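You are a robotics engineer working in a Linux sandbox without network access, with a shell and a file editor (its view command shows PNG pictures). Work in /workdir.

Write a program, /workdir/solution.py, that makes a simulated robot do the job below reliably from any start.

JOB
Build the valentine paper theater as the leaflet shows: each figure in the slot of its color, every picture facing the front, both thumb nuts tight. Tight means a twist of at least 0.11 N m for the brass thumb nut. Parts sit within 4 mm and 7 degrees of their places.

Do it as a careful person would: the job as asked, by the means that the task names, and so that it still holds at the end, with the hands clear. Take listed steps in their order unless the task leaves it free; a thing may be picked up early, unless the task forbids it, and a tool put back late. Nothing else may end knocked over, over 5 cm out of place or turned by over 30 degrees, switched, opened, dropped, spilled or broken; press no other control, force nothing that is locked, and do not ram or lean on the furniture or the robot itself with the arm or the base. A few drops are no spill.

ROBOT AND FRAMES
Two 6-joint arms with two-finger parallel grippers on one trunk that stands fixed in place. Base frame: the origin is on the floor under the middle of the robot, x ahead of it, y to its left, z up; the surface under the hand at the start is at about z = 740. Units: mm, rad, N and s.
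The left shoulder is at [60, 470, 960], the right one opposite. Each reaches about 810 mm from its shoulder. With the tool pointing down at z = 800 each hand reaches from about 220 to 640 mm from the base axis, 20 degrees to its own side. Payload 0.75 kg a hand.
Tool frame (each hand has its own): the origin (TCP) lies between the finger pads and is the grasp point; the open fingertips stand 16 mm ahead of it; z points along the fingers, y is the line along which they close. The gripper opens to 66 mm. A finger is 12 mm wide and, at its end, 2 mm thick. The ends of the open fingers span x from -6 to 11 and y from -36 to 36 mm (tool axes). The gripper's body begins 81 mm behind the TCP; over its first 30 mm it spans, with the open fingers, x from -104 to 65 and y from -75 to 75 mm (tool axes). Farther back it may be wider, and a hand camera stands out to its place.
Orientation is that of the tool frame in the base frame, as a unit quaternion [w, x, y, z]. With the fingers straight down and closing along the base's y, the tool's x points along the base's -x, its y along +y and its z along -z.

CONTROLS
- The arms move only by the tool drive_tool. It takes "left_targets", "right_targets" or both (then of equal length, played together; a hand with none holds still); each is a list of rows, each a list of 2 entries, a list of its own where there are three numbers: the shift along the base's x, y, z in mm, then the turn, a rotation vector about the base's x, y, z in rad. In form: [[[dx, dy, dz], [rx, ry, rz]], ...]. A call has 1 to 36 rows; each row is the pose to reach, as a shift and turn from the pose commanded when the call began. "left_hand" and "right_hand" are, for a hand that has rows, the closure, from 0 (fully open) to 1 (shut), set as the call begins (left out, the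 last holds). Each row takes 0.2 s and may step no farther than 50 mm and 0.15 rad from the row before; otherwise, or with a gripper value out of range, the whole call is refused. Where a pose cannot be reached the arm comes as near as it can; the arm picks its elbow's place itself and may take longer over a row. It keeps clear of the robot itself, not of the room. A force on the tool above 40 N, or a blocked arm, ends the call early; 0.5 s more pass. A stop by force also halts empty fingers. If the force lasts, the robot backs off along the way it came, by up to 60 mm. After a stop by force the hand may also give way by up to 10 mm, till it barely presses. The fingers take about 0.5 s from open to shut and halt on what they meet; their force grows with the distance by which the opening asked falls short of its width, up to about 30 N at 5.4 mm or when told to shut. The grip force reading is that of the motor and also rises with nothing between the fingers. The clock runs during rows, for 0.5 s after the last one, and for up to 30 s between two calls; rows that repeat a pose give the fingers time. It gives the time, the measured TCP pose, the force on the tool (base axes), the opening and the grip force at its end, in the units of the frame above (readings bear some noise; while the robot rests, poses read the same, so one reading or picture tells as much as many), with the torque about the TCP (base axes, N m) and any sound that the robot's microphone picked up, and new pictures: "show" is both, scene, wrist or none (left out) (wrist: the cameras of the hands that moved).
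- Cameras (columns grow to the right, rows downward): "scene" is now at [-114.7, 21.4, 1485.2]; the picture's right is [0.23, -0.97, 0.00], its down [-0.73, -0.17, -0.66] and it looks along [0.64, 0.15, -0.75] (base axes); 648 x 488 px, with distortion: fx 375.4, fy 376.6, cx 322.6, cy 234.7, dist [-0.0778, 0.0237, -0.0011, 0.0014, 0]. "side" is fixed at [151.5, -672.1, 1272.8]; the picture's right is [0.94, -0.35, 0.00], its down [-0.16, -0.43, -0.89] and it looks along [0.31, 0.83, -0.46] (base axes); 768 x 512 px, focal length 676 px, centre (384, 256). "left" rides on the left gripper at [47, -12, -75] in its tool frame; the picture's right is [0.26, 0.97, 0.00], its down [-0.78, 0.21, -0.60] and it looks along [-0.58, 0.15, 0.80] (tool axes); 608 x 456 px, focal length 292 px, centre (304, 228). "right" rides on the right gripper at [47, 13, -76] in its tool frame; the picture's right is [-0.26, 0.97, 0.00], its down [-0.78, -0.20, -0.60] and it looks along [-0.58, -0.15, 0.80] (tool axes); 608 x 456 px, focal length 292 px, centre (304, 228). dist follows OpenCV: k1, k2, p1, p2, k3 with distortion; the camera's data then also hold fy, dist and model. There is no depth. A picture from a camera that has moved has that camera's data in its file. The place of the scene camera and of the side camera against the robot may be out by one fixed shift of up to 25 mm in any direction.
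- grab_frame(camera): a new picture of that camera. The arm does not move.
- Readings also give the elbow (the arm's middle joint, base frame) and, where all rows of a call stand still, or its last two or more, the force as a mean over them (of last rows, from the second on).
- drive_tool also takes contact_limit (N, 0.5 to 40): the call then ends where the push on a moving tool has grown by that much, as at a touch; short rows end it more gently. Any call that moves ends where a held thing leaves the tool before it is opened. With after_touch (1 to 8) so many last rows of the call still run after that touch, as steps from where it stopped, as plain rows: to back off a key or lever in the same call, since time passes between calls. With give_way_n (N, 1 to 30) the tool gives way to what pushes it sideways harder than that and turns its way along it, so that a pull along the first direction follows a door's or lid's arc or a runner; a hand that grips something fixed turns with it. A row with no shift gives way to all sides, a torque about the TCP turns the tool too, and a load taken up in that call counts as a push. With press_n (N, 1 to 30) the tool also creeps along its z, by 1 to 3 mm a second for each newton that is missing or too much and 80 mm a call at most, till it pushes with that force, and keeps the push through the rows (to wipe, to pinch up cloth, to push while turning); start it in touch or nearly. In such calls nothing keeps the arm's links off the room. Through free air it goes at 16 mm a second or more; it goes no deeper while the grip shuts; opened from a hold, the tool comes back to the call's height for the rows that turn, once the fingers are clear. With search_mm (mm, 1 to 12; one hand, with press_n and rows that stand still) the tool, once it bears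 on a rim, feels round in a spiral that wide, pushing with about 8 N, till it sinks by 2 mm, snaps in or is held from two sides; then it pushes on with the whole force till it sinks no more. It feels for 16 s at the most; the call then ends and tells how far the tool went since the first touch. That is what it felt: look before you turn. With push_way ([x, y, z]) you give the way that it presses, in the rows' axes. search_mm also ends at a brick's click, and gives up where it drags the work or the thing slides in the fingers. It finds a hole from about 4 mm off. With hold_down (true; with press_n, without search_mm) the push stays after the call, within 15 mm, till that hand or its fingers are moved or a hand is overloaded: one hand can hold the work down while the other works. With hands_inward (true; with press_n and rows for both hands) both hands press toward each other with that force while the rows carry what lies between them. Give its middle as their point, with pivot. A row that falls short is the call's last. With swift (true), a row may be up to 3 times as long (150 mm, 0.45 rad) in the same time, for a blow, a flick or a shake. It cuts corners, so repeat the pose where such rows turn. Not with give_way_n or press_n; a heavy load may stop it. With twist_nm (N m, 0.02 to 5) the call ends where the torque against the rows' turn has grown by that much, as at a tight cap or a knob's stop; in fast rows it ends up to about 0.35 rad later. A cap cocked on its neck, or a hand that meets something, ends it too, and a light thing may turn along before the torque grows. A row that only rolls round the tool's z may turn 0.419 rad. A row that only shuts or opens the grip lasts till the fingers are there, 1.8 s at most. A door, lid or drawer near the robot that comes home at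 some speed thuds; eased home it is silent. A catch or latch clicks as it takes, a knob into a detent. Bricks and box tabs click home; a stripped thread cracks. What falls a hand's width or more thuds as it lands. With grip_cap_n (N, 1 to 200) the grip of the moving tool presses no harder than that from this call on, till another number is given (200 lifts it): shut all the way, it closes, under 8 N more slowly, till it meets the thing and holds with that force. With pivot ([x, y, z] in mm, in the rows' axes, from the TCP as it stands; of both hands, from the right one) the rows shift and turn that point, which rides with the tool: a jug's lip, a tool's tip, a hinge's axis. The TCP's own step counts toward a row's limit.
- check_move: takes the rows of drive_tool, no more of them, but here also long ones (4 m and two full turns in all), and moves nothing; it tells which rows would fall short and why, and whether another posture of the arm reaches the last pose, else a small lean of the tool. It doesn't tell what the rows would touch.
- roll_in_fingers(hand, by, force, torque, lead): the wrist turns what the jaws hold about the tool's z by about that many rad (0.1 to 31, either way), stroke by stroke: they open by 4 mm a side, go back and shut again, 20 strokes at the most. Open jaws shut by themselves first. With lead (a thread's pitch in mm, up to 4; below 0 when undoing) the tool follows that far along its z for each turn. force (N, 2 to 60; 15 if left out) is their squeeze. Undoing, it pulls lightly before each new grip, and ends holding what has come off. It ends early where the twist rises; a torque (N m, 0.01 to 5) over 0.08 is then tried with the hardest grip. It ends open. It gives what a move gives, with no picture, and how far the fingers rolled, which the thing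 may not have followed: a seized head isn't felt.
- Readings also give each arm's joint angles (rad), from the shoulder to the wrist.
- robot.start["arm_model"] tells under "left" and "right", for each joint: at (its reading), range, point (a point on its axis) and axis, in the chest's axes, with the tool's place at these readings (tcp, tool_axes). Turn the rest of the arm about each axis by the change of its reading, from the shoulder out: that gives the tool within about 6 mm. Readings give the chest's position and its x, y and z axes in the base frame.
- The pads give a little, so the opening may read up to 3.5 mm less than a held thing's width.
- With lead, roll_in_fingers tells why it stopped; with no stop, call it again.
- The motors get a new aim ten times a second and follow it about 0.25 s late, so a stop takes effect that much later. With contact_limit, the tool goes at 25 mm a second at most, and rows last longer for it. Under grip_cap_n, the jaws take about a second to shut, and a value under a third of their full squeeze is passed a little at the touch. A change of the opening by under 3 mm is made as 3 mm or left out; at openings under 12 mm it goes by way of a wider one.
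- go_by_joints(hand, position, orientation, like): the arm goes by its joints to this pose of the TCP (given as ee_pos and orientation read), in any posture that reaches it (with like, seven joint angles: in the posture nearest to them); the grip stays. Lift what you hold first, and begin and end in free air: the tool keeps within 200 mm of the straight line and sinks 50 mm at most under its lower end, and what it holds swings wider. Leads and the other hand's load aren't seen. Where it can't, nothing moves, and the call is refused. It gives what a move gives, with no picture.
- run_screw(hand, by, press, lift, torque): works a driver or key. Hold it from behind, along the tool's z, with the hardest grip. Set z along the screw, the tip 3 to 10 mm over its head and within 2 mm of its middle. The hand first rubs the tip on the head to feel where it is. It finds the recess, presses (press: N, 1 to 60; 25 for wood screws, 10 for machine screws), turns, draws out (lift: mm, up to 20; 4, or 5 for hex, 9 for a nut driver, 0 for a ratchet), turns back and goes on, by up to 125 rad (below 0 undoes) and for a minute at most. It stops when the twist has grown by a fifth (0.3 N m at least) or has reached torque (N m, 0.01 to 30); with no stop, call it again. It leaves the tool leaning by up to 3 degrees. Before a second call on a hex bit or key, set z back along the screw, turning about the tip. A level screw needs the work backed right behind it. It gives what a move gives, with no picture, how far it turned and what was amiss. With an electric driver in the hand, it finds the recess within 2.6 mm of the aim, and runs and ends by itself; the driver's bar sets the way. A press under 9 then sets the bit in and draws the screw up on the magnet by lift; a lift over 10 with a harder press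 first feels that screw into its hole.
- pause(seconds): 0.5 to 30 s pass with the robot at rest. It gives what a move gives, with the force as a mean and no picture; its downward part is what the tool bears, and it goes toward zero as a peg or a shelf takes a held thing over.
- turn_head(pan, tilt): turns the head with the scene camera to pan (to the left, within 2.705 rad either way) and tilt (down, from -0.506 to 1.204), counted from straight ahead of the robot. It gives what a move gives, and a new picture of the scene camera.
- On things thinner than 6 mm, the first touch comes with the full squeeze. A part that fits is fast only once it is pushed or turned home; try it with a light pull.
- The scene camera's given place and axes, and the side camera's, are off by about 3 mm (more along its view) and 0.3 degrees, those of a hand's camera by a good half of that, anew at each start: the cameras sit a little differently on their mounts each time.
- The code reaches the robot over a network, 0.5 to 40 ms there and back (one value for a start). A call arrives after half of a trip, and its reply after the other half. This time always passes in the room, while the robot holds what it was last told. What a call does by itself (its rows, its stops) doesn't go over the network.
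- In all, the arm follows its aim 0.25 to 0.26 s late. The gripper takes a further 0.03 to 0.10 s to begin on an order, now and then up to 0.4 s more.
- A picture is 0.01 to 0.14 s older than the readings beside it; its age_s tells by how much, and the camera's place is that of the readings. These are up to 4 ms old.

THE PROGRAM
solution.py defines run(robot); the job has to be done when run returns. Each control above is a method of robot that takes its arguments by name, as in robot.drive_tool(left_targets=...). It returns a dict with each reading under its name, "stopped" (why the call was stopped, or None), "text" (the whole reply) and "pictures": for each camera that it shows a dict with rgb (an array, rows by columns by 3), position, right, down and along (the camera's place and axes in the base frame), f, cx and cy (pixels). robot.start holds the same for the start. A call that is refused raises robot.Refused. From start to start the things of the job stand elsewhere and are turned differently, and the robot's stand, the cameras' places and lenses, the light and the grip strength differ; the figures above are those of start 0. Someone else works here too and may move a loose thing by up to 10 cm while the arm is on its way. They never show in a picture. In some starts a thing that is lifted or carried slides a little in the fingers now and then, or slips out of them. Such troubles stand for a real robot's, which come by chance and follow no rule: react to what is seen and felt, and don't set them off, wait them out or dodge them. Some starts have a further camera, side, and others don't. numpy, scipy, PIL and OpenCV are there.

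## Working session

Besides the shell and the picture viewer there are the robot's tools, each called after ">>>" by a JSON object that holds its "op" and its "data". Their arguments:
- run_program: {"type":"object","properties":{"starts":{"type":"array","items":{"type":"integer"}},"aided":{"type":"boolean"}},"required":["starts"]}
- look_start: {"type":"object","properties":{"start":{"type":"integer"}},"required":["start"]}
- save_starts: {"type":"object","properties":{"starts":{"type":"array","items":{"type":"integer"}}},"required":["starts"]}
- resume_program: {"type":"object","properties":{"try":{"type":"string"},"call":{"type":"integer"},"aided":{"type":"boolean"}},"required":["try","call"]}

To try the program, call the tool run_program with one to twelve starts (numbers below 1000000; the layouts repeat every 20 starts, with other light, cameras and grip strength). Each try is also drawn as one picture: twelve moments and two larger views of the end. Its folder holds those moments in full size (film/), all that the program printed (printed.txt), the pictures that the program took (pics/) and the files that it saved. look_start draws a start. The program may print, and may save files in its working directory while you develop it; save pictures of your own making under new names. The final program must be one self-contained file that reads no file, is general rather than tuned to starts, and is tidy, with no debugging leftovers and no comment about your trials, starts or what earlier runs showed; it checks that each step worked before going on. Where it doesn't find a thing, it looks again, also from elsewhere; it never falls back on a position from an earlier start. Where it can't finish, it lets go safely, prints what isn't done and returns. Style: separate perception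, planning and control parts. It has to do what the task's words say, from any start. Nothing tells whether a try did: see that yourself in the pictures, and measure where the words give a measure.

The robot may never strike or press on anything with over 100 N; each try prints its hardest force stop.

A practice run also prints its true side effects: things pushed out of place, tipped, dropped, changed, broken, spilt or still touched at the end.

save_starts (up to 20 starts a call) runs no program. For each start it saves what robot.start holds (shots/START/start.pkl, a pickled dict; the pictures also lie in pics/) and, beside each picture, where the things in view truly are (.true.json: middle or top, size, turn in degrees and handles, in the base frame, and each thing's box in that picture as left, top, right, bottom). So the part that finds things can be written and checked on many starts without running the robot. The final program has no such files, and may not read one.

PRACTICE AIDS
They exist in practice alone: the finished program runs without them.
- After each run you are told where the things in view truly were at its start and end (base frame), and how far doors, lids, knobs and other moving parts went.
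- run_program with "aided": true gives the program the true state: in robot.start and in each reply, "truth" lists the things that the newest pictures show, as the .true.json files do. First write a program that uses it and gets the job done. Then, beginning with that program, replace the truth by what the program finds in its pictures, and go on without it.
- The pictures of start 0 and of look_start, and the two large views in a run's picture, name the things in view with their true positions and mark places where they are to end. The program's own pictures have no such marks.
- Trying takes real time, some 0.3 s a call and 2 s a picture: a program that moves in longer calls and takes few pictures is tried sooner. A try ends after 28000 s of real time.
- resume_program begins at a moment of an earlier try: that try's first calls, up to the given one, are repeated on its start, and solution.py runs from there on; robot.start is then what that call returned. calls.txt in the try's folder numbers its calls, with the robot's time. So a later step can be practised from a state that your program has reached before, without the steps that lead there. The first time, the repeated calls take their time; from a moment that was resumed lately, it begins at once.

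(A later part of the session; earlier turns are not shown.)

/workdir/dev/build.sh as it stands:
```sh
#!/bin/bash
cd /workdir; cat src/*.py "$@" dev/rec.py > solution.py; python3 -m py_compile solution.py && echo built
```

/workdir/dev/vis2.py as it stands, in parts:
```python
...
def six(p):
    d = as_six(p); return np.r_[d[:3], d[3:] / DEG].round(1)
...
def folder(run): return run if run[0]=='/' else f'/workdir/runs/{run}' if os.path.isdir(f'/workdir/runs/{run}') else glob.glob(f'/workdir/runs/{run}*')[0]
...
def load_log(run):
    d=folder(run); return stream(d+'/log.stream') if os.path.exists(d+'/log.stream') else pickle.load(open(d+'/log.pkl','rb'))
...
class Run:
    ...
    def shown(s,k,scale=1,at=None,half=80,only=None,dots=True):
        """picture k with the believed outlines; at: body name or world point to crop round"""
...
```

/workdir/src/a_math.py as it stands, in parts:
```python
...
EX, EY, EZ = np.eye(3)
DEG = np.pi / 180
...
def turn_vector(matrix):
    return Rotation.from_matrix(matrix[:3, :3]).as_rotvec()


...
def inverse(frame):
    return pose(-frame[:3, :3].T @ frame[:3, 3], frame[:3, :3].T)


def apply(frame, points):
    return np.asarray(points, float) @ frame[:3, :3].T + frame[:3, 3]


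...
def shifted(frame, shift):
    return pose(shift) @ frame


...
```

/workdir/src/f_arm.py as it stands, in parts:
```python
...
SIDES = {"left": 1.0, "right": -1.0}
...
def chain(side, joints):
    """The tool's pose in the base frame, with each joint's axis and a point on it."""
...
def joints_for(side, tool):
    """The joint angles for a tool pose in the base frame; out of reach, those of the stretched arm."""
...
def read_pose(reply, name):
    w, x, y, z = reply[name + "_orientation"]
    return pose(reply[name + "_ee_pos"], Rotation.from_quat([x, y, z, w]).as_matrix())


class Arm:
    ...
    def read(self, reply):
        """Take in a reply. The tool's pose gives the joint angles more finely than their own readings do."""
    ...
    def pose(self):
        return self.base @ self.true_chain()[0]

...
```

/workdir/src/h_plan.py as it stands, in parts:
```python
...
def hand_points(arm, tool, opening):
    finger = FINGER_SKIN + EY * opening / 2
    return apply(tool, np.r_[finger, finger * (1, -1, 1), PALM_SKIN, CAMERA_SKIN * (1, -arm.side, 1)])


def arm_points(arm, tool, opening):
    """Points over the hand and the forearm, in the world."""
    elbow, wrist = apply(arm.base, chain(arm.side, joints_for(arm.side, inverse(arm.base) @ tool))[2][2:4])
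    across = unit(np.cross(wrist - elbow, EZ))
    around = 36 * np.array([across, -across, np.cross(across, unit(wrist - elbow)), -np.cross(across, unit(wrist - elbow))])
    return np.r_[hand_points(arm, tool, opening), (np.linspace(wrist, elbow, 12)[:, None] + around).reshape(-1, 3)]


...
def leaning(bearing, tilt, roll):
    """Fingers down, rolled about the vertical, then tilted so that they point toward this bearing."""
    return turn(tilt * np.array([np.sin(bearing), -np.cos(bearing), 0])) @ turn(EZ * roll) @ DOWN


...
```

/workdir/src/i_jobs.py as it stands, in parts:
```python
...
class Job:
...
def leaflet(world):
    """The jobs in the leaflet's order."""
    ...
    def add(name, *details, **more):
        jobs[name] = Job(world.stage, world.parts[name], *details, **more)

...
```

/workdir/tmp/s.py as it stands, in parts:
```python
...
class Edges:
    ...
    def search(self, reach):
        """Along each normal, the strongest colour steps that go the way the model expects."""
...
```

```bash
cd /workdir && for s in 101 105; do echo == $s; grep -A28 "JOB bush" runs/023_start$s/out.txt | cut -c1-200; done
```

```text
== 101
80 JOB bush 1.58
85   approach bush [191.     0.86] 0.74
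87   approach bush [203.     0.83] 0.73
89   closed 56.6 [-0.5  0.8  0.2 -0.1  0.2  0.1] [-4.1 -4.2  2.8]
93   lookout [-243.29  176.68   75.46]
96   measure [ 2.8 -1.3 21.5  0.  -0.  -0.4] grip [ 0.4  0.1 -0.2  0.1 -0.4 -0.2] F [-3.4 -5.4  2.8] [59.    0.75] [164.     0.84] 0.69 0.74
99   measure [ 2.9 -0.8 16.2  0.2  0.1 -0.3] grip [ 0.4  0.1 -0.2  0.2 -0.2 -0.1] F [-2.  -1.9  2. ] [56.    0.69] [129.     0.85] 0.66 0.72
100     peck [-0. -0.] [-0.58  0.84 -1.37] [-3.8 -6.5  5.1]
101      lower 4.0 [-0.36  1.31  8.52] [-3.8 -4.8  5.7]
103   measure [-0.5  0.8  8.7  0.1 -0.8 -0.2] grip [ 0.5  0.1 -0.4  0.2 -0.7 -0. ] F [-3.8 -4.8  5.7] [26.    0.67] [118.     0.84] 0.67 0.67
104     peck [ 0.15 -0.3 ] [-1.13  2.27  0.52] [-4.5 -6.9  4.8]
105     peck [ 0.15 -0.3 ] [-1.19  0.37 -1.42] [-5.1 -6.4  5.5]
106      lower 4.0 [-0.82  0.17  3.64] [-5.6 -8.   3.3]
107      lower -1.7 [-0.51  0.86  1.62] [-6.6 -8.8  8.2]
108      lower -4.2 [-0.26  1.02  1.54] [-7.1 -8.6  9.5]
110   measure [-0.6  0.8  1.8  0.2 -0.7  0.1] grip [ 0.5  0.1 -0.4  0.1 -1.   0. ] F [-7.1 -8.6  9.5] [21.    0.46] [103.     0.83] 0.62 0.61
110     NOT HOME
111     peck [ 0.3 -0.3] [1.5  0.05 0.68] [-4.2 -7.   5.5]
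112      lower 4.0 [ 2.32  0.46 10.54] [-2.8 -3.3  8.5]
113     peck [ 0.15 -0.45] [-0.78  0.31 -2.59] [-1.8 -3.7  3.2]
114      lower 3.91 [-1.02  0.41  5.12] [-0.5 -3.1  2.4]
115      lower -0.97 [-0.79  0.45  2.28] [-2.7 -4.   4.7]
116      lower -3.47 [-0.77  0.64  2.19] [-4.2 -6.6  6.8]
118   measure [-0.7  0.7  1.9  0.3 -0.9  0.4] grip [ 0.6  0.1 -0.5  0.  -1.3  0.1] F [-4.2 -6.6  6.8] [14.    0.36] [99.    0.83] 0.6 0.62
118     NOT HOME
119     peck [ 0.3  -0.45] [ 1.14 -0.94  0.53] [-4.3 -5.4  7. ]
120     peck [-0.   -0.45] [-1.88 -0.39 -2.44] [-2.6 -5.9  2.9]
121      lower 4.0 [-1.9  -0.4   4.64] [-2.  -6.   3.8]
122      lower -1.36 [-1.83 -0.02  1.81] [-4.7 -8.6  5.9]
== 105
99 JOB bush 1.58
104   approach bush [192.     0.86] 0.76
106   approach bush [173.     0.86] 0.75
108   closed 56.5 [-1.1  0.5 -0.1 -0.1  0.   0.6] [-5.4 -3.   5.4]
112   lookout [-158.78  195.77   63.74]
116   measure [ 0.5  2.7 24.7  0.1 -0.2  0.3] grip [ 0.5  0.1 -0.1 -0.1  0.2 -0.2] F [-2.  -4.2  3.2] [41.    0.62] [162.     0.84] 0.69 0.81
119   measure [ 0.4  2.5 17.7  0.2 -0.3  0.3] grip [ 0.5  0.1 -0.1 -0.2  0.3 -0.3] F [-2.1 -5.1  2.4] [23.    0.45] [159.     0.85] 0.7 0.78
120     peck [-0. -0.] [-0.87 -0.36 -3.55] [0.2 2.1 2.4]
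121      lower 2.95 [-0.54 -0.24  2.34] [-4.4 -6.9  3. ]
122      lower -1.7 [-0.37  0.15  1.45] [-7.5 -9.9  8.2]
123      lower -4.2 [-0.    0.54  1.49] [ -7.6 -10.6   9.6]
125   measure [-0.3  0.7  1.4  0.5 -0.5  0.1] grip [ 0.6  0.1 -0.2 -0.3  0.2 -0.3] F [ -7.6 -10.6   9.6] [0. 0.] [98.    0.83] 0.67 0.73
130   left [-0.1 -0.1  0.2  0.2  0.2 -0. ] [77.   0.8] [142.     0.85] stage [-15.2   0.6 764.   -0.   -0.    0.4]
133 END cpu 35.87 sim 228.1 wall 827.74
```

```bash
cd /workdir && python - <<'EOF'
exec(open('/workdir/dev/vis2.py').read())
for s in (101,102,107,110,115,105):
    R=Run(f'023_start{s}'); L=R.L
    k0=int([l for l in open(folder(f'023_start{s}')+'/out.txt') if 'JOB bush' in l][0].split()[0])
    print(s)
    n=0
    for k in sorted(R.K):
        if k>k0+8 and n<12:
            n+=1
            if n%2: continue
            T=L[k][2]['truth']; b=[t for t in T if 'bush' in t['name']]; st=[t for t in T if 'stage' in t['name']]; bd=[t for t in L[0][2]['truth'] if 'wall' in t['name']]
            P=R.K[k]['bodies']; c=np.array([bd[0]['centre'][0]-75,max(w['centre'][1] for w in bd)-148,0])
            print('  ',k,'true bush',np.array(b[0]['centre'])-c if b else None,b and (b[0]['yaw'],b[0]['tilt'],b[0]['size']),'bel',apply(P['bush'],(0,0.6,16.2)).round(1),six(P['bush'])[3:],'stage',st and (np.array(st[0]['centre'])-c,st[0]['yaw']),six(P['stage'])[[0,1,5]])
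EOF
```

```text
101
   96 true bush [ -4. -32. 792.] (-90.0, 0, [58.0, 3.0, 33.0]) bel [ -4.5 -31.3 791.7] [ 0.  -0.  -0.1] stage [] [40.6 -0.4  0.3]
   99 true bush [ -4. -31. 786.] (-90.0, 0, [58.0, 3.0, 33.0]) bel [ -4.3 -30.9 786.4] [ 0.2  0.1 -0. ] stage [] [40.6 -0.4  0.3]
   103 true bush [ -7. -30. 779.] (-90.0, 1, [58.0, 3.0, 33.0]) bel [ -7.7 -28.9 778.9] [ 0.1 -0.8 -0. ] stage [] [40.9 -0.   0.2]
   110 true bush [ -7. -29. 772.] (-90.0, 0, [58.0, 3.0, 33.0]) bel [ -7.6 -28.7 772. ] [ 0.2 -0.7  0.3] stage [] [41.1  0.2  0.3]
   118 true bush [ -7. -30. 772.] (-89.0, 0, [58.0, 3.0, 33.0]) bel [ -7.8 -29.1 772.1] [ 0.3 -0.9  0.7] stage [] [40.9 -0.   0.3]
   125 true bush [ -8. -30. 772.] (-89.0, 1, [58.0, 3.0, 33.0]) bel [ -8.7 -29.3 772. ] [ 0.2 -0.5  0.6] stage [] [40.  -0.3  0.4]
102
   80 true bush [ -7. -29. 792.] (-90.0, 1, [58.0, 3.0, 33.0]) bel [ -7.7 -28.3 791.9] [-0.  -0.   0.1] stage [] [41.   0.1  0. ]
   83 true bush [ -5. -30. 786.] (-90.0, 1, [58.0, 3.0, 33.0]) bel [ -6.1 -28.7 786. ] [ 0.2 -0.2 -0.2] stage [] [41.1  0.1  0. ]
   87 true bush [ -4. -29. 780.] (-90.0, 1, [58.0, 3.0, 33.0]) bel [ -5.1 -28.1 780.6] [ 0.2 -1.2  0.1] stage [] [41.2  0.2  0. ]
   92 true bush [ -7. -30. 773.] (-90.0, 1, [58.0, 3.0, 33.0]) bel [ -7.8 -28.9 773.2] [ 0.1 -0.7  0.2] stage [] [41.2  0.2  0.2]
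   95 true bush [ -5. -30. 780.] (-90.0, 0, [58.0, 3.0, 33.0]) bel [ -6.1 -29.4 780.8] [ 0.3 -0.3  0.3] stage [] [41.  -0.2  0.1]
   101 true bush [ -7. -30. 773.] (-90.0, 1, [58.0, 3.0, 33.0]) bel [ -8.1 -29.1 773.1] [-0.1 -0.7  0.4] stage [] [40.9 -0.2  0.3]
107
   79 true bush [ -7. -27. 793.] (-89.0, 1, [58.0, 3.0, 33.0]) bel [ -7.1 -26.7 792.9] [ 0.5 -0.5  0.7] stage [] [40.8  0.1  0.2]
   82 true bush [ -7. -29. 785.] (-90.0, 1, [58.0, 3.0, 33.0]) bel [ -7.9 -28.1 785.4] [ 0.2 -0.2  0.5] stage [] [40.9  0.2  0.1]
   88 true bush [ -6. -29. 772.] (-90.0, 0, [58.0, 3.0, 33.0]) bel [ -6.9 -28.5 772.5] [ 0.2 -0.4  0.1] stage [] [41.5  0.5  0.3]
   92 true bush [ -5. -30. 780.] (-90.0, 0, [58.0, 3.0, 33.0]) bel [ -5.3 -29.2 780.7] [ 0.2 -0.7  0.3] stage [] [40.7 -0.8  0.4]
   98 true bush [ -7. -31. 772.] (-90.0, 0, [58.0, 3.0, 33.0]) bel [ -7.9 -30.1 772.6] [ 0.2 -0.4  0.6] stage [] [40.8 -0.9  0.5]
   101 true bush [ -5. -33. 780.] (-90.0, 0, [58.0, 3.0, 33.0]) bel [ -6.2 -32.4 780.7] [ 0.2 -0.8  0.7] stage [] [39.  -2.   0.6]
110
   105 true bush [-63. -29. 794.] (-90.0, 0, [58.0, 3.0, 33.0]) bel [-63.6 -28.6 794.1] [ 0.3 -0.1  0.2] stage (array([-16.,   0., 756.]), -90.0) [-15.9  -0.6   0.2]
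   108 true bush [-63. -29. 787.] (-90.0, 0, [58.0, 3.0, 33.0]) bel [-63.5 -28.7 787.2] [ 0.3 -0.1  0.4] stage (array([-16.,   0., 756.]), -90.0) [-15.9  -0.5   0.2]
   112 true bush [-62. -28. 781.] (-90.0, 1, [58.0, 3.0, 33.0]) bel [-62.8 -27.9 780.8] [ 0.8 -0.7  0.3] stage (array([-16.,   0., 756.]), -90.0) [-16.   -0.5   0.1]
   119 true bush [-63. -31. 772.] (-90.0, 1, [58.0, 3.0, 33.0]) bel [-64.3 -30.3 772.1] [ 0.3 -0.4  0.4] stage (array([-16.,   0., 756.]), -90.0) [-16.   -0.7   0.1]
   124 true bush [-62. -32. 780.] (-90.0, 0, [58.0, 3.0, 33.0]) bel [-63.3 -31.4 780.6] [ 0.3 -0.5  0.4] stage (array([-17.,  -2., 756.]), -90.0) [-16.7  -1.8   0.4]
   129 true bush [-63. -33. 781.] (-90.0, 1, [58.0, 3.0, 33.0]) bel [-63.9 -32.5 780.6] [ 0.5 -0.9  0.6] stage (array([-17.,  -2., 756.]), -90.0) [-17.2  -2.2   0.5]
115
   100 true bush [-52. -50. 794.] (-102.0, 1, [58.0, 3.0, 33.0]) bel [-52.9 -49.2 794. ] [  0.4  -0.  -11.9] stage (array([ -1., -32., 756.]), -102.0) [ -0.9 -31.9 -11.8]
   103 true bush [-53. -50. 786.] (-102.0, 0, [58.0, 3.0, 33.0]) bel [-53.2 -48.9 786.1] [  0.3  -0.  -11.6] stage (array([ -1., -32., 756.]), -102.0) [ -0.9 -31.9 -11.8]
   107 true bush [-51. -49. 781.] (-101.0, 1, [58.0, 3.0, 33.0]) bel [-51.8 -48.3 780.7] [  0.5  -1.2 -11.1] stage (array([ -1., -32., 756.]), -102.0) [ -0.9 -31.9 -11.8]
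   113 true bush [-54. -52. 772.] (-102.0, 1, [58.0, 3.0, 33.0]) bel [-54.7 -50.7 772.3] [  0.4  -0.8 -11.6] stage (array([ -1., -32., 756.]), -102.0) [ -1.  -31.8 -11.9]
   116 true bush [-51. -54. 781.] (-102.0, 0, [58.0, 3.0, 33.0]) bel [-51.9 -53.  780.7] [  0.1  -0.4 -11.9] stage (array([ -2., -33., 756.]), -102.0) [ -1.6 -32.4 -11.7]
   122 true bush [-54. -52. 772.] (-102.0, 1, [58.0, 3.0, 33.0]) bel [-55.  -50.8 772.3] [  0.3  -0.4 -11.7] stage (array([ -2., -32., 756.]), -102.0) [ -1.8 -32.5 -11.8]
105
   116 true bush [-62. -27. 795.] (-89.0, 1, [58.0, 3.0, 33.0]) bel [-62.7 -26.6 794.9] [ 0.1 -0.2  0.6] stage (array([-15.,   1., 756.]), -90.0) [-15.3   0.5   0.4]
   119 true bush [-62. -27. 788.] (-89.0, 1, [58.0, 3.0, 33.0]) bel [-62.8 -26.8 787.9] [ 0.2 -0.3  0.7] stage (array([-15.,   1., 756.]), -90.0) [-15.4   0.5   0.4]
   125 true bush [-62. -29. 771.] (-90.0, 0, [58.0, 3.0, 33.0]) bel [-63.6 -28.6 771.6] [ 0.5 -0.5  0.4] stage (array([-15.,   1., 756.]), -90.0) [-15.4   0.6   0.4]
   130 true bush [-63. -30. 770.] (-90.0, 0, [58.0, 3.0, 33.0]) bel [-63.  -29.3 770.4] [0.2 0.2 0.4] stage (array([-15.,   1., 756.]), -90.0) [-15.2   0.6   0.4]
```

```bash
cd /workdir && cat > tmp/t1.py <<'EOF'
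exec(open('/workdir/dev/vis2.py').read())
class A: side=1.0
rows=[]
for run in sorted(glob.glob('runs/02[23]_*')):
    L=load_log('/workdir/'+run)
    for k,(name,kw,r) in enumerate(L):
        for n,side in SIDES.items():
            if n+'_targets' in kw:
                T=read_pose(r,n); A.side=side; P=hand_points(A,T,r[n+'_gripper_width']); q=joints_for(side,T); el,wr=chain(side,q)[2][2:4]
                rows.append((wr[0],run[5:],k,n,wr.round(),el.round(),P[np.argmin(P[:,0])].round(),P[np.argmin(P[:,2])].round(),"robot's body" in r['text']))
rows.sort(key=lambda x:x[0])
for x in [x for x in rows if x[-1]]: print(*x[1:])
print()
seen=set()
for x in [x for x in rows if not x[-1] and abs(x[4][1])<260]:
    key=(x[1],tuple(x[4]//15))
    if key not in seen and len(seen)<25: seen.add(key); print(*x[1:])
EOF
python tmp/t1.py
```

```text
023_start104 97 left [132. 204. 936.] [ 103.  309. 1216.] [ 79. 199. 915.] [188. 150. 812.] True
023_start118 86 left [141. 168. 978.] [  98.  328. 1228.] [ 84. 170. 975.] [262. 105. 806.] True
023_start118 60 left [148.  74. 969.] [ 104.  272. 1189.] [ 98.  48. 966.] [265.  14. 793.] True
023_start102 60 left [150. 115. 963.] [ 106.  289. 1203.] [ 99.  90. 957.] [278.  51. 797.] True
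023_start118 70 left [150.  76. 968.] [ 105.  273. 1190.] [100.  50. 966.] [267.  18. 792.] True
023_start102 50 left [151. 115. 963.] [ 106.  290. 1203.] [100.  91. 957.] [279.  52. 796.] True
023_start111 79 left [160. 144. 965.] [ 111.  305. 1213.] [111. 115. 965.] [289. 147. 787.] True
023_start111 69 left [161. 142. 965.] [ 111.  305. 1212.] [112. 114. 965.] [289. 145. 787.] True

023_start118 63 left [124.  79. 999.] [  89.  292. 1207.] [ 73.  54. 996.] [240.  19. 822.] False
023_start102 53 left [127. 122. 994.] [  90.  314. 1221.] [ 76.  97. 988.] [255.  58. 828.] False
023_start111 72 left [136. 147. 995.] [  93.  329. 1230.] [ 87. 119. 995.] [265. 150. 818.] False
022_start18 1011 right [ 143. -190.  918.] [ 114. -288. 1200.] [  98. -223.  906.] [ 312. -173.  780.] False
022_start18 1010 right [ 144. -189. 1038.] [  84. -389. 1254.] [ 100. -223. 1026.] [ 310. -167.  896.] False
022_start1 172 left [ 148.   63. 1063.] [  94.  313. 1220.] [  95.   41. 1060.] [278.  26. 893.] False
023_start118 62 left [149.  73. 969.] [ 104.  272. 1189.] [ 98.  48. 967.] [265.  14. 793.] False
022_start1 171 left [150.  58. 963.] [ 105.  261. 1179.] [ 97.  36. 961.] [276.  21. 790.] False
022_start1 153 left [151.  60. 963.] [ 106.  262. 1180.] [ 98.  38. 962.] [283.  47. 789.] False
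023_start102 52 left [151. 115. 963.] [ 106.  290. 1203.] [100.  90. 957.] [279.  52. 796.] False
022_start18 59 left [ 151.   74. 1044.] [  97.  311. 1219.] [ 100.   49. 1042.] [270.  32. 867.] False
022_start18 34 left [155.  73. 966.] [ 108.  271. 1187.] [104.  48. 964.] [272.  12. 791.] False
022_start1 186 right [159. -75. 961.] [ 110. -269. 1185.] [108. -50. 960.] [291. -74. 786.] False
023_start102 65 right [ 159. -132.  933.] [ 116. -278. 1191.] [ 116. -169.  922.] [ 322. -104.  789.] False
023_start118 75 right [ 159. -190.  935.] [ 119. -303. 1210.] [ 113. -223.  926.] [ 315. -172.  782.] False
023_start102 64 right [ 159. -131. 1033.] [  97. -344. 1236.] [ 116. -167. 1023.] [ 321. -105.  888.] False
022_start18 1013 right [ 159. -191.  906.] [ 127. -281. 1191.] [ 115. -224.  894.] [ 329. -174.  769.] False
023_start118 74 right [ 160. -191. 1015.] [  96. -370. 1247.] [ 115. -224. 1007.] [ 313. -168.  860.] False
023_start118 96 right [ 160. -192.  996.] [ 101. -355. 1241.] [ 115. -225.  988.] [ 312. -169.  840.] False
023_start111 71 left [161. 142. 965.] [ 111.  305. 1212.] [112. 114. 965.] [289. 146. 787.] False
023_start102 162 right [ 161. -131.  991.] [ 106. -316. 1221.] [ 118. -167.  981.] [ 322. -105.  845.] False
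023_start104 19 right [166.  57. 993.] [ 112. -212. 1116.] [117.  28. 998.] [254.   9. 798.] False
023_start104 21 right [171.  49. 961.] [ 116. -208. 1107.] [123.  19. 963.] [268.   7. 769.] False
023_start102 67 right [ 174. -134.  918.] [ 128. -270. 1181.] [ 131. -170.  907.] [ 338. -106.  775.] False
023_start118 77 right [ 174. -192.  922.] [ 132. -295. 1200.] [ 128. -225.  913.] [ 331. -173.  770.] False
```

View /workdir/runs/023_start118/film.png

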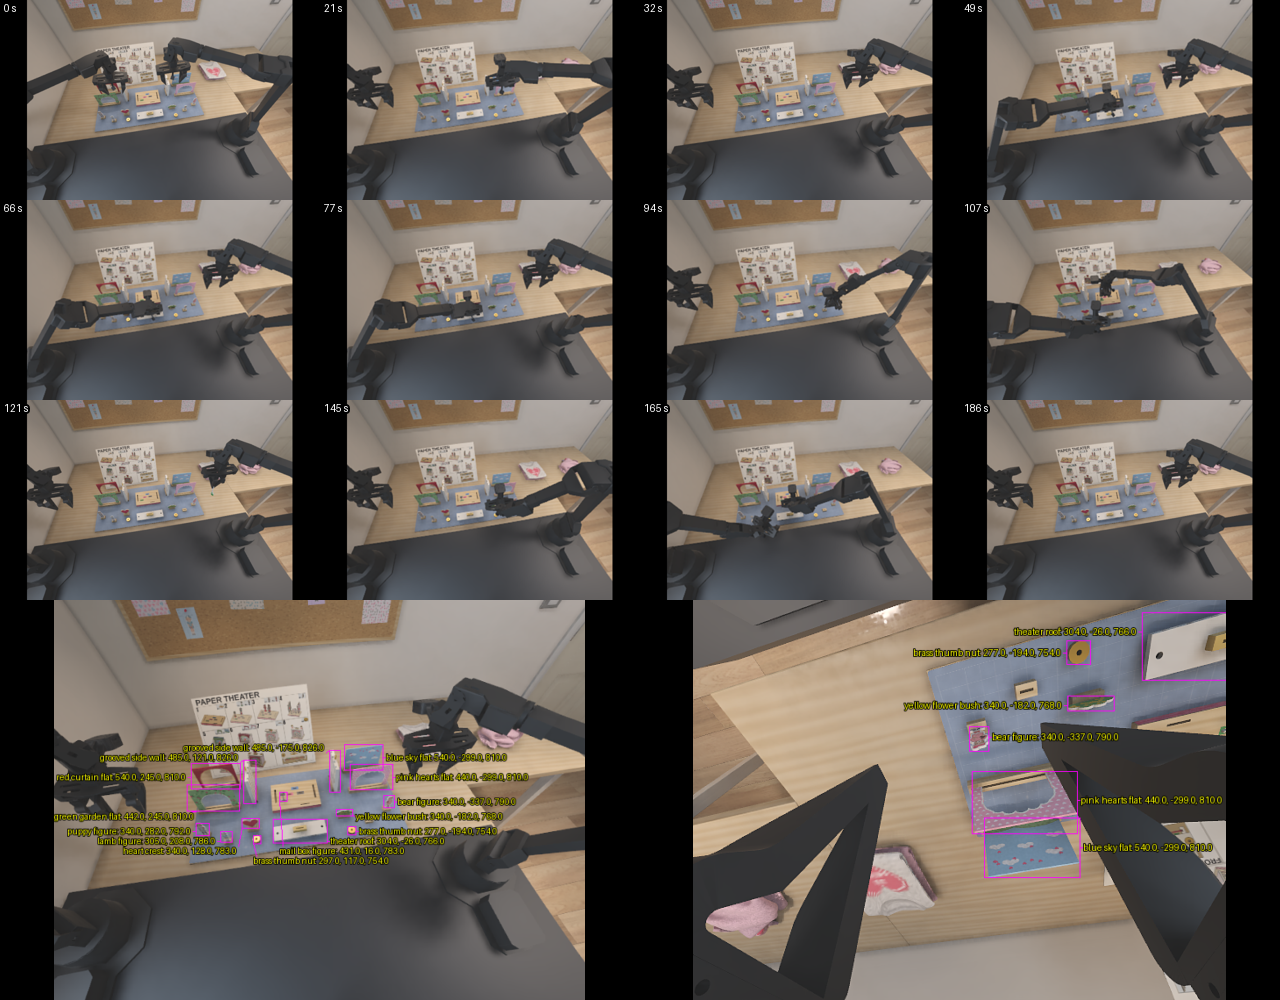

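```bash
cd /workdir && cat > dev/e21.py <<'EOF'


def experiment(robot):
    rng = np.random.default_rng(int(abs(robot.start['left_ee_pos'][0] * 1000) + robot.start['pictures']['scene']['f'] * 1000))
    here = read_pose(robot.start, 'left'); out = []
    for k in range(150):
        tilt, bearing, roll = rng.uniform(0, 58), rng.uniform(-80, 15), rng.choice([0, 0, 0, 90, -90])
        y, z = rng.uniform(40, 330), rng.uniform(765, 960)
        R = leaning(bearing * DEG, tilt * DEG, (bearing + roll) * DEG)
        tools = [pose((400, max(y, 150), 1000), R), pose((400, y, z), R), pose((100, y, z), R)]
        rows = [[(t[:3, 3] - here[:3, 3]).tolist(), turn_vector(t @ inverse(here)).tolist()] for t in tools]
        r = robot.robot.check_move(left_targets=rows)
        out.append((tools[-1], r['text']))
        if k < 3: print(r['text'][:600], r.keys())
    pickle.dump(out, open('probe.pkl', 'wb'))
    print(robot.robot.pause(seconds=0.5)['time'])
EOF
dev/build.sh dev/e21.py
```

```text
built
```

>>> {"op": "run_program", "data": {"starts": [118], "aided": true}}

```text
start 118: the program ran to its end; ended at 2 s after 151 calls; force stops 0; side effects: none; picture: runs/024_start118/film.png
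truly, at the start (base frame, mm): grooved side wall middle [485.0, 121.0, 826.0], turned -90.0 degrees; grooved side wall middle [485.0, -175.0, 826.0], turned 90.0 degrees; blue sky flat middle [540.0, -299.0, 810.0], turned -90.0 degrees; green garden flat middle [442.0, 245.0, 810.0], turned -90.0 degrees; pink hearts flat middle [440.0, -299.0, 810.0], turned -90.0 degrees; red curtain flat middle [540.0, 245.0, 810.0], turned -90.0 degrees; bear figure middle [340.0, -337.0, 790.0], turned -90.0 degrees; puppy figure middle [340.0, 282.0, 792.0], turned -90.0 degrees; lamb figure middle [305.0, 208.0, 786.0], turned -90.0 degrees; mail box figure middle [305.0, -262.0, 781.0], turned -90.0 degrees; yellow flower bush middle [340.0, -182.0, 768.0], turned -90.0 degrees; theater roof middle [310.0, -27.0, 766.0], turned -90.0 degrees; heart crest middle [340.0, 128.0, 783.0], turned -90.0 degrees; brass thumb nut middle [297.0, 117.0, 754.0], turned -108.0 degrees; brass thumb nut middle [277.0, -194.0, 754.0], turned 28.0 degrees; blue project board middle [410.0, -27.0, 752.0], turned -90.0 degrees
truly, at the end (base frame, mm): grooved side wall middle [485.0, 121.0, 826.0], turned -90.0 degrees; grooved side wall middle [485.0, -175.0, 826.0], turned 90.0 degrees; blue sky flat middle [540.0, -299.0, 810.0], turned -90.0 degrees; green garden flat middle [442.0, 245.0, 810.0], turned -90.0 degrees; pink hearts flat middle [440.0, -299.0, 810.0], turned -90.0 degrees; red curtain flat middle [540.0, 245.0, 810.0], turned -90.0 degrees; bear figure middle [340.0, -337.0, 790.0], turned -90.0 degrees; puppy figure middle [340.0, 282.0, 792.0], turned -90.0 degrees; lamb figure middle [305.0, 208.0, 786.0], turned -90.0 degrees; mail box figure middle [305.0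, -262.0, 781.0], turned -90.0 degrees; yellow flower bush middle [340.0, -182.0, 768.0], turned -90.0 degrees; theater roof middle [310.0, -27.0, 766.0], turned -90.0 degrees; heart crest middle [340.0, 128.0, 783.0], turned -90.0 degrees; brass thumb nut middle [297.0, 117.0, 754.0], turned -108.0 degrees; brass thumb nut middle [277.0, -194.0, 754.0], turned 28.0 degrees; blue project board middle [410.0, -27.0, 752.0], turned -90.0 degrees
every row is in reach dict_keys(['stopped', 'text', 'every row is in reach', 'truth', 'pictures'])
every row is in reach dict_keys(['stopped', 'text', 'every row is in reach', 'truth', 'pictures'])
every row is in reach dict_keys(['stopped', 'text', 'every row is in reach', 'truth', 'pictures'])
2.2
```

```bash
cd /workdir && cat > tmp/t1.py <<'EOF'
exec(open('/workdir/dev/vis2.py').read())
D=pickle.load(open('runs/024_start118/probe.pkl','rb'))
import collections,re
print(collections.Counter(re.sub(r'[-\d.]+','#',t)[:160] for _,t in D))
for T,t in [d for d in D if 'every' not in d[1]][:8]: print(T[:3,3],T[:3,2],t[:300])
EOF
python tmp/t1.py
```

```text
Counter({'every row is in reach': 71, "left hand would fall short: row # (row #: the arm would meet the robot's body; short by # mm and # rad; no clear posture reaches the last pose from here)": 43, 'left hand would fall short: row # (row #: joint # at its end (# is at the shoulder); short by # mm and # rad; no clear posture reaches the last pose from here)': 8, 'left hand would fall short: row #, # (row #: joint # at its end (# is at the shoulder); short by # mm and # rad; no clear posture reaches the last pose from her': 6, 'left hand would fall short: row # (row #: joint #, # at its end (# is at the shoulder); short by # mm and # rad; no clear posture reaches the last pose from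 her': 5, 'left hand would fall short: row # (row #: joint #, # at its end (# is at the shoulder); short by # mm and # rad; another posture of the arm reaches the last pos': 4, 'left hand would fall short: row # (row #: joint # at its end (# is at the shoulder); short by # mm and # rad; another posture of the arm reaches the last pose)': 4, 'left hand would fall short: row #, # (row #: joint # at its end (# is at the shoulder); short by # mm and # rad; another posture of the arm reaches the last pos': 3, "left hand would fall short: row # (row #: the arm can't take that pose from this posture; short by # mm and # rad; another posture of the arm reaches the last p": 2, 'left hand would fall short: row # (row #: joint # at its end (# is at the shoulder); short by # mm and # rad; no clear posture reaches the last pose from here; ': 2, "left hand would fall short: row # (row #: the arm can't take that pose from this posture; short by # mm and # rad; no clear posture reaches the last pose from h": 1, 'left hand would fall short: row #, #, # (row #: joint # at its end (# is at the shoulder); short by # mm and # rad; no clear posture reaches the last pose from ': 1})
[100.   259.77 846.27] [ 0.31  0.06 -0.95] left hand would fall short: row 3 (row 3: joint 6 at its end (1 is at the shoulder); short by 190.0 mm and 0.017 rad; no clear posture reaches the last pose from here)
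[100.   110.32 850.52] [ 0.26 -0.66 -0.71] left hand would fall short: row 2, 3 (row 2: joint 6 at its end (1 is at the shoulder); short by 37.0 mm and 0.0 rad; no clear posture reaches the last pose from here)
[100.   122.64 821.5 ] [ 0.37 -0.16 -0.91] left hand would fall short: row 3 (row 3: the arm would meet the robot's body; short by 111.0 mm and 0.0 rad; no clear posture reaches the last pose from here)
[100.   275.42 772.34] [ 0.42  0.1  -0.9 ] left hand would fall short: row 2, 3 (row 2: joint 6 at its end (1 is at the shoulder); short by 57.0 mm and 0.0 rad; no clear posture reaches the last pose from here)
[100.   124.11 844.21] [ 0.39 -0.64 -0.66] left hand would fall short: row 3 (row 3: joint 4, 6 at its end (1 is at the shoulder); short by 162.0 mm and 0.017 rad; no clear posture reaches the last pose from here)
[100.   181.8  837.93] [ 0.76 -0.11 -0.64] left hand would fall short: row 2, 3 (row 2: joint 6 at its end (1 is at the shoulder); short by 157.0 mm and 0.0 rad; no clear posture reaches the last pose from here)
[100.   106.51 830.01] [ 0.02 -0.04 -1.  ] left hand would fall short: row 3 (row 3: the arm would meet the robot's body; short by 101.0 mm and 0.0 rad; no clear posture reaches the last pose from here)
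[100.   110.73 768.41] [ 0.38 -0.51 -0.77] left hand would fall short: row 3 (row 3: joint 4 at its end (1 is at the shoulder); short by 240.0 mm and 0.017 rad; no clear posture reaches the last pose from here)
```

```bash
cd /workdir && cat > tmp/t1.py <<'EOF'
exec(open('/workdir/dev/vis2.py').read())
D=pickle.load(open('runs/024_start118/probe.pkl','rb'))
import re
class A: side=1.0; base=pose()
B=[];OK=[]
for T,t in D:
    if 'body' in t: B.append(shifted(T,EX*float(re.search(r'short by ([\d.]+) mm',t).group(1))))
    elif 'every' in t: OK.append(T)
B.sort(key=lambda T:T[2,3])
for T in B:
    P=hand_points(A,T,66); q=joints_for(1,T); el,wr=chain(1,q)[2][2:4]; cam=apply(T,(47,-12,-75))
    print(T[:3,3].round(),T[:3,2],'wr',wr.round(),'el',el.round(),'cam',cam.round(),[int(P[(P[:,2]<z)][:,0].min()) if (P[:,2]<z).any() else None for z in (800,850,900,950,1000)])
print()
OK.sort(key=lambda T:T[2,3])
for T in OK[::3]:
    P=hand_points(A,T,66); q=joints_for(1,T); el,wr=chain(1,q)[2][2:4]; cam=apply(T,(47,-12,-75))
    print(T[:3,3].round(),T[:3,2],'wr',wr.round(),'el',el.round(),'cam',cam.round(),[int(P[(P[:,2]<z)][:,0].min()) if (P[:,2]<z).any() else None for z in (800,850,900,950,1000)])
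EOF
python tmp/t1.py
```

```text
[222. 327. 765.] [ 0.1  -0.38 -0.92] wr [202. 404. 948.] el [ 161.  423. 1245.] cam [172. 333. 839.] [177, 150, 149, 149, 149]
[292. 222. 765.] [ 0.47  0.1  -0.88] wr [199. 203. 941.] el [ 140.  317. 1212.] cam [237. 259. 826.] [187, 173, 167, 148, 148]
[280. 152. 771.] [ 0.76  0.15 -0.64] wr [129. 123. 898.] el [ 103.  250. 1168.] cam [196. 123. 782.] [165, 127, 80, 80, 80]
[240. 206. 775.] [ 0.01 -0.01 -1.  ] wr [238. 208. 975.] el [ 146.  344. 1225.] cam [200. 235. 850.] [187, 164, 160, 160, 160]
[279. 198. 783.] [ 0.56 -0.12 -0.82] wr [167. 221. 947.] el [ 121.  327. 1224.] cam [197. 203. 818.] [233, 166, 148, 116, 116]
[241. 133. 784.] [ 0.13 -0.12 -0.98] wr [215. 156. 980.] el [ 133.  321. 1217.] cam [189. 164. 849.] [193, 161, 153, 153, 153]
[226. 264. 784.] [ 0.16 -0.7  -0.69] wr [193. 404. 922.] el [ 201.  400. 1222.] cam [170. 298. 844.] [166, 147, 146, 146, 146]
[247. 118. 786.] [ 0.08 -0.03 -1.  ] wr [231. 125. 985.] el [ 141.  307. 1206.] cam [233.  73. 862.] [193, 176, 156, 156, 156]
[292.  81. 787.] [ 0.7  -0.46 -0.55] wr [153. 172. 897.] el [ 123.  267. 1180.] cam [211. 119. 789.] [180, 130, 98, 98, 98]
[250. 112. 788.] [ 0.12 -0.45 -0.89] wr [226. 202. 965.] el [ 144.  334. 1221.] cam [219. 183. 832.] [192, 160, 157, 157, 157]
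[241.  57. 788.] [ 0.25 -0.17 -0.95] wr [190.  91. 978.] el [ 123.  286. 1196.] cam [178.  85. 845.] [195, 154, 147, 142, 135]
[198.  59. 794.] [ 0.03 -0.   -1.  ] wr [193.  60. 994.] el [ 123.  277. 1189.] cam [149.  48. 868.] [182, 169, 130, 130, 130]
[279. 244. 795.] [ 0.64 -0.17 -0.75] wr [151. 277. 944.] el [ 118.  347. 1234.] cam [194. 253. 820.] [237, 162, 127, 99, 99]
[253. 110. 797.] [ 0.21 -0.49 -0.85] wr [211. 207. 967.] el [ 136.  338. 1225.] cam [211. 178. 836.] [200, 159, 151, 151, 151]
[222. 270. 803.] [ 0.16 -0.64 -0.75] wr [190. 398. 953.] el [ 148.  421. 1249.] cam [166. 298. 867.] [178, 160, 143, 143, 143]
[209. 158. 805.] [ 0.41  0.01 -0.91] wr [127. 156. 987.] el [  90.  329. 1230.] cam [136. 145. 854.] [197, 118, 109, 99, 82]
[208. 180. 807.] [ 0.02 -0.05 -1.  ] wr [ 204.  190. 1006.] el [ 118.  359. 1239.] cam [248. 210. 881.] [189, 165, 94, 93, 93]
[235. 107. 811.] [ 0.51 -0.36 -0.78] wr [134. 180. 968.] el [  97.  326. 1227.] cam [160. 146. 841.] [210, 129, 111, 91, 77]
[205. 228. 812.] [ 0.33 -0.04 -0.94] wr [ 139.  236. 1000.] el [  87.  388. 1253.] cam [135. 224. 867.] [196, 159, 108, 108, 96]
[254. 136. 812.] [ 0.43 -0.42 -0.8 ] wr [167. 219. 972.] el [ 112.  349. 1236.] cam [247. 208. 865.] [202, 140, 111, 104, 104]
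[199. 326. 813.] [ 0.3   0.02 -0.96] wr [ 140.  322. 1004.] el [  70.  452. 1265.] cam [133. 310. 871.] [191, 157, 108, 108, 103]
[227. 171. 814.] [ 0.04 -0.09 -0.99] wr [ 219.  189. 1012.] el [ 122.  360. 1239.] cam [195. 216. 883.] [189, 163, 142, 140, 140]
[232. 225. 817.] [ 0.25 -0.31 -0.92] wr [ 182.  288. 1000.] el [  97.  414. 1258.] cam [183. 211. 891.] [198, 162, 138, 136, 128]
[211. 123. 821.] [ 0.37 -0.16 -0.91] wr [ 137.  156. 1004.] el [  92.  341. 1235.] cam [139. 142. 871.] [None, 153, 110, 101, 87]
[235. 294. 822.] [ 0.4  -0.62 -0.67] wr [155. 418. 957.] el [ 130.  432. 1255.] cam [178. 360. 838.] [None, 148, 119, 101, 101]
[286.  51. 825.] [ 0.67 -0.36 -0.65] wr [152. 122. 955.] el [ 108.  288. 1201.] cam [251. 122. 865.] [232, 157, 128, 97, 97]
[201. 107. 830.] [ 0.02 -0.04 -1.  ] wr [ 197.  115. 1029.] el [ 115.  327. 1225.] cam [236. 141. 904.] [None, 165, 140, 89, 89]
[192. 209. 830.] [ 0.28 -0.02 -0.96] wr [ 135.  214. 1022.] el [  82.  395. 1256.] cam [125. 203. 889.] [None, 162, 101, 100, 100]
[187. 174. 831.] [ 0.04  0.   -1.  ] wr [ 179.  174. 1031.] el [ 101.  368. 1246.] cam [137. 162. 904.] [None, 169, 119, 117, 117]
[197. 219. 833.] [ 0.8   0.18 -0.57] wr [ 37. 184. 948.] el [  47.  309. 1220.] cam [113. 188. 838.] [None, 82, 26, -11, -11]
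[195. 285. 834.] [ 0.11 -0.02 -0.99] wr [ 174.  290. 1033.] el [  72.  451. 1265.] cam [139. 286. 904.] [None, 165, 118, 115, 115]
[200. 228. 835.] [ 0.3  -0.17 -0.94] wr [ 140.  262. 1023.] el [  75.  430. 1263.] cam [133. 252. 889.] [None, 151, 107, 105, 95]
[182. 125. 836.] [ 0.69 -0.05 -0.73] wr [ 45. 134. 981.] el [  53.  312. 1222.] cam [ 96. 119. 858.] [None, 80, 65, 20, 0]
[216. 135. 837.] [ 0.12 -0.48 -0.87] wr [ 192.  232. 1010.] el [ 106.  388. 1251.] cam [186. 208. 878.] [None, 158, 126, 123, 123]
[192. 292. 837.] [ 0.14 -0.03 -0.99] wr [ 164.  299. 1035.] el [  64.  463. 1266.] cam [133. 294. 905.] [None, 161, 113, 109, 109]
[189. 259. 838.] [ 0.01 -0.05 -1.  ] wr [ 187.  270. 1037.] el [  81.  436. 1263.] cam [232. 284. 912.] [None, 165, 152, 75, 75]
[217.  70. 838.] [ 0.26 -0.04 -0.97] wr [ 166.   77. 1031.] el [ 104.  307. 1215.] cam [203.  25. 914.] [None, 158, 119, 114, 114]
[194. 308. 839.] [ 0.06 -0.15 -0.99] wr [ 182.  338. 1036.] el [  51.  480. 1266.] cam [229. 347. 911.] [None, 162, 136, 76, 74]
[215. 330. 841.] [ 0.07 -0.3  -0.95] wr [ 201.  390. 1031.] el [  37.  483. 1265.] cam [188. 393. 898.] [None, 163, 146, 126, 126]
[204. 107. 842.] [ 0.2  -0.22 -0.95] wr [ 164.  151. 1032.] el [  97.  356. 1241.] cam [150. 149. 899.] [None, 155, 128, 107, 107]
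[194. 104. 844.] [ 0.31 -0.12 -0.94] wr [ 131.  129. 1031.] el [  87.  343. 1237.] cam [125. 118. 898.] [None, 158, 103, 97, 89]
[244. 209. 851.] [ 0.84  0.03 -0.54] wr [ 76. 203. 958.] el [  68.  328. 1231.] cam [173. 254. 881.] [None, 117, 101, 33, 33]
[218. 250. 853.] [ 0.31 -0.77 -0.55] wr [156. 405. 964.] el [ 112.  434. 1259.] cam [153. 285. 905.] [None, 141, 125, 106, 106]

[100.  73. 846.] [ 0.18 -0.08 -0.98] wr [  64.   89. 1042.] el [  62.  324. 1229.] cam [ 40.  87. 911.] [None, 68, 41, 14, 14]
[100. 151. 851.] [ 0.03 -0.03 -1.  ] wr [  95.  156. 1050.] el [  70.  377. 1251.] cam [ 56. 176. 924.] [None, 62, 38, 21, 21]
[100. 107. 859.] [ 0.25 -0.02 -0.97] wr [  50.  110. 1052.] el [  56.  345. 1239.] cam [ 35.  99. 920.] [None, 90, 59, 11, 11]
[100. 167. 863.] [ 0.07 -0.2  -0.98] wr [  87.  207. 1058.] el [  64.  426. 1263.] cam [136. 208. 934.] [None, 82, 55, -17, -20]
[100. 205. 866.] [ 0.06 -0.02 -1.  ] wr [  88.  208. 1065.] el [  64.  432. 1263.] cam [ 94. 158. 941.] [None, 64, 36, 14, 12]
[100. 183. 871.] [ 0.27 -0.1  -0.96] wr [  45.  204. 1061.] el [  58.  426. 1263.] cam [ 33. 196. 928.] [None, None, 48, 6, 6]
[100. 291. 875.] [ 0.75  0.01 -0.66] wr [ -50.  289. 1007.] el [  33.  425. 1261.] cam [ 13. 278. 889.] [None, None, -16, -45, -92]
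[100. 186. 878.] [ 0.69 -0.16 -0.71] wr [ -38.  218. 1019.] el [  29.  391. 1254.] cam [ 50. 246. 922.] [None, 63, -29, -35, -77]
[100. 240. 879.] [ 0.15 -0.72 -0.68] wr [  70.  384. 1015.] el [  48.  571. 1248.] cam [ 70. 323. 896.] [None, None, 28, 6, 6]
[100. 261. 885.] [ 0.22  0.01 -0.98] wr [  57.  260. 1080.] el [  60.  496. 1265.] cam [ 38. 247. 948.] [None, None, 78, 19, 15]
[100. 283. 896.] [ 0.45 -0.41 -0.79] wr [  10.  364. 1055.] el [ 110.  575. 1243.] cam [ 30. 329. 927.] [None, None, 49, -4, -23]
[100. 256. 900.] [ 0.18 -0.24 -0.95] wr [  64.  305. 1090.] el [  58.  556. 1254.] cam [ 50. 303. 957.] [None, None, 57, 26, 2]
[100. 181. 903.] [ 0.04 -0.01 -1.  ] wr [  92.  183. 1102.] el [  64.  434. 1264.] cam [ 49. 180. 976.] [None, None, 81, 60, 27]
[100.  60. 909.] [ 0.29 -0.21 -0.94] wr [  43.  101. 1095.] el [  55.  361. 1246.] cam [ 60.  31. 983.] [None, None, 53, 6, -4]
[100. 188. 911.] [ 0.26 -0.13 -0.96] wr [  49.  214. 1103.] el [  60.  465. 1266.] cam [ 35. 207. 970.] [None, None, 76, 39, 7]
[100. 244. 918.] [ 0.12 -0.01 -0.99] wr [  77.  247. 1116.] el [  57.  507. 1264.] cam [ 44. 239. 987.] [None, None, None, 68, 23]
[100. 108. 923.] [ 0.8   0.07 -0.6 ] wr [ -59.   94. 1042.] el [  13.  322. 1224.] cam [ 13.  88. 930.] [None, None, None, -16, -66]
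[100. 185. 928.] [ 0.35 -0.24 -0.91] wr [  29.  232. 1109.] el [  62.  486. 1265.] cam [  56.  157. 1001.] [None, None, 74, 22, -10]
[100. 138. 931.] [ 0.06 -0.16 -0.99] wr [  88.  169. 1128.] el [  63.  436. 1264.] cam [ 68. 189. 997.] [None, None, None, 46, 15]
[100. 268. 935.] [ 0.09 -0.05 -0.99] wr [  83.  279. 1134.] el [  50.  552. 1255.] cam [  48.  287. 1005.] [None, None, None, 57, 25]
[100. 205. 944.] [ 0.11 -0.38 -0.92] wr [  78.  281. 1127.] el [  52.  552. 1255.] cam [ 69. 272. 994.] [None, None, None, 48, 12]
[100. 148. 953.] [ 0.67 -0.5  -0.55] wr [ -34.  247. 1063.] el [  52.  452. 1265.] cam [ 22. 191. 955.] [None, None, None, -4, -38]
[100.  65. 955.] [ 0.25 -0.16 -0.95] wr [  50.   96. 1146.] el [  57.  377. 1251.] cam [  96.  123. 1024.] [None, None, None, 53, 21]
[100. 176. 958.] [ 0.73 -0.03 -0.68] wr [ -45.  183. 1094.] el [  41.  417. 1261.] cam [  39.  226. 1000.] [None, None, None, 20, -26]
```

```bash
cd /workdir && cat > tmp/t1.py <<'EOF'
exec(open('/workdir/dev/vis2.py').read())
D=pickle.load(open('runs/024_start118/probe.pkl','rb'))
import re
from scipy.optimize import least_squares
B=[];OK=[]
for T,t in D:
    if 'body' in t: B.append(shifted(T,EX*float(re.search(r'short by ([\d.]+) mm',t).group(1))))
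    elif 'every' in t: OK.append(T)
used=[]
for run in sorted(glob.glob('runs/02[23]_*')):
    L=load_log('/workdir/'+run)
    for k,(name,kw,r) in enumerate(L):
        for n,side in SIDES.items():
            if n+'_targets' in kw:
                T=read_pose(r,n); M=np.diag([1,side,1,1.]); T=M@T@M
                (B if "robot's body" in r['text'] else used).append(T) if T[0,3]<340 else 0
def dist(T,p,pts):
    P=apply(T,pts[:,:3]); d=np.c_[P[:,0]-p[0],P[:,2]-p[1]]
    return (np.linalg.norm(np.maximum(d,0),axis=1)+np.minimum(d.max(1),0)-pts[:,3])
def model(p): return np.array([(0,36,10,p[2]),(0,-36,10,p[2]),(p[3],-12,p[4],p[5]),(0,p[6],-85,p[7]),(0,-p[6],-85,p[7]),(-90,0,-113,p[8]),(0,0,-200,p[9])])
p0=np.array([170,815,10,50,-85,25,50,30,30,45.])
f=lambda p: np.r_[[dist(T,p,model(p)).min() for T in B],[min(0,dist(T,p,model(p)).min()) for T in OK+used],(p-p0)*0.02]
r=least_squares(f,p0); p=r.x; print(p); 
print([(round(dist(T,p,model(p)).min()),int(dist(T,p,model(p)).argmin())) for T in B]); print(sorted(round(dist(T,p,model(p)).min()) for T in OK+used)[:30])
EOF
python tmp/t1.py
```

```text
[165.63 814.36  25.65  38.02 -77.63  42.04  44.68  50.84  30.    45.  ]
[(9, 1), (-6, 1), (-1, 4), (13, 1), (-4, 1), (-10, 2), (1, 3), (7, 2), (-6, 4), (15, 3), (-5, 1), (9, 0), (-1, 1), (-7, 2), (6, 1), (-12, 3), (-1, 2), (-2, 1), (-5, 0), (-8, 3), (1, 1), (-8, 2), (-4, 4), (7, 4), (-7, 1), (-3, 1), (9, 4), (-2, 4), (6, 1), (11, 4), (-4, 4), (-3, 1), (-9, 3), (-7, 2), (12, 3), (1, 1), (-1, 1), (-11, 3), (4, 2), (3, 1), (-4, 2), (-3, 0), (-3, 1), (6, 2), (6, 2), (1, 2), (7, 2), (6, 2), (1, 2), (1, 2), (4, 2)]
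[-3, -2, -2, 0, 1, 1, 2, 2, 3, 4, 4, 5, 5, 5, 5, 6, 6, 6, 6, 7, 7, 9, 9, 10, 12, 12, 12, 13, 14, 15]
```

```bash
cd /workdir && awk '$1>=54 && $1<=66' runs/023_start117/out.txt | cut -c1-180; rm -f tmp/a.png; cat > tmp/t1.py <<'EOF'
exec(open('/workdir/dev/vis2.py').read())
R=Run('023_start117'); L=R.L; w=R.w
ks=[k for k in sorted(R.K) if 54<k<64]; print(ks)
arm=w.arms['right']
for k in range(55,64):
    n,kw,r=L[k]
    if 'right_ee_pos' in r: print(k,r['right_ee_pos'],r['right_gripper_width'],r['right_force'],[ (t['centre'],t['tilt']) for t in r['truth'] if 'bear' in t['name']])
job=leaflet(w)[0]
for g in job.grips:
    tool=job.part.pose@g.tool; P=arm_points(arm,tool,20); b=w.parts['bear']
    loc=apply(inverse(b.pose),P); bx=b.shape.boxes; d=np.maximum(bx[:,None,0]-loc,loc-bx[:,None,1]); d=(np.linalg.norm(np.maximum(d,0),axis=2)+np.minimum(d.max(2),0)).min(0)
    print(round(np.arccos(-g.tool[2,2])/DEG),g.tool[2,0].round(2),d.min().round(1),apply(inverse(tool),P[d.argmin()]).round())
print(bx)
cv2.imwrite('tmp/a.png',np.hstack([R.shown(k,1,dots=False) for k in ks[:2]])[...,::-1])
EOF
python tmp/t1.py
```

```text
54   stage at [ -2.6 -30.9 764.   -0.    0.  -12. ]
54 JOB mail box right 1.99 tilt 54.0 sweep 0.0 drop 0 skew 0
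58   approach mail box [92.    0.69] 0.57
60   approach mail box [82.    0.61] 0.56
65   closed 2.0 [ 7.9  0.9  0.2  0.4  0.1 -0.2] [ 1.4 -0.6 -0.5]
[58, 60]
55 [249.2, -341.2, 1048.8] 66.0 [1.0, -0.2, -0.2] [([490.0, -287.0, 790.0], 0)]
56 [454.9, -250.2, 866.7] 20.1 [-5.6, -0.3, 3.5] [([490.0, -287.0, 790.0], 0)]
57 [457.2, -251.1, 826.9] 20.1 [-1.9, -0.9, 2.1] [([490.0, -287.0, 790.0], 0)]
59 [464.1, -238.2, 824.4] 20.1 [-4.2, -3.1, 11.1] [([493.0, -283.0, 791.0], 9)]
61 [456.7, -201.0, 819.7] 20.4 [-2.1, 4.5, 15.2] [([491.0, -266.0, 791.0], 40)]
62 [459.2, -204.6, 819.4] 20.7 [-0.8, 8.8, 22.9] [([492.0, -268.0, 791.0], 38)]
63 [457.9, -241.9, 782.1] 20.1 [1.2, -0.4, 2.5] [([490.0, -250.0, 767.0], 108)]
22 -0.37 23.2 [ 26. -37. -45.]
22 0.37 19.2 [-24.  37. -45.]
30 -0.5 15.4 [ 26. -37. -52.]
30 0.5 11.0 [-24.  37. -52.]
38 -0.62 7.6 [ 26. -37. -58.]
38 0.62 3.7 [-25.  37. -58.]
46 -0.72 0.5 [ 26. -37. -58.]
46 0.72 0.5 [-25.  37. -65.]
54 -0.81 0.5 [ 17. -37. -65.]
54 0.81 0.5 [-26.  37. -72.]
62 -0.88 0.5 [  9. -37. -65.]
62 0.88 0.5 [-26.  37. -72.]
70 -0.94 0.5 [ -0. -37. -72.]
70 0.94 0.5 [-26.  37. -72.]
[[[ -1.5 -13.5   1.4]
  [  1.5  12.5  76.5]]]
```

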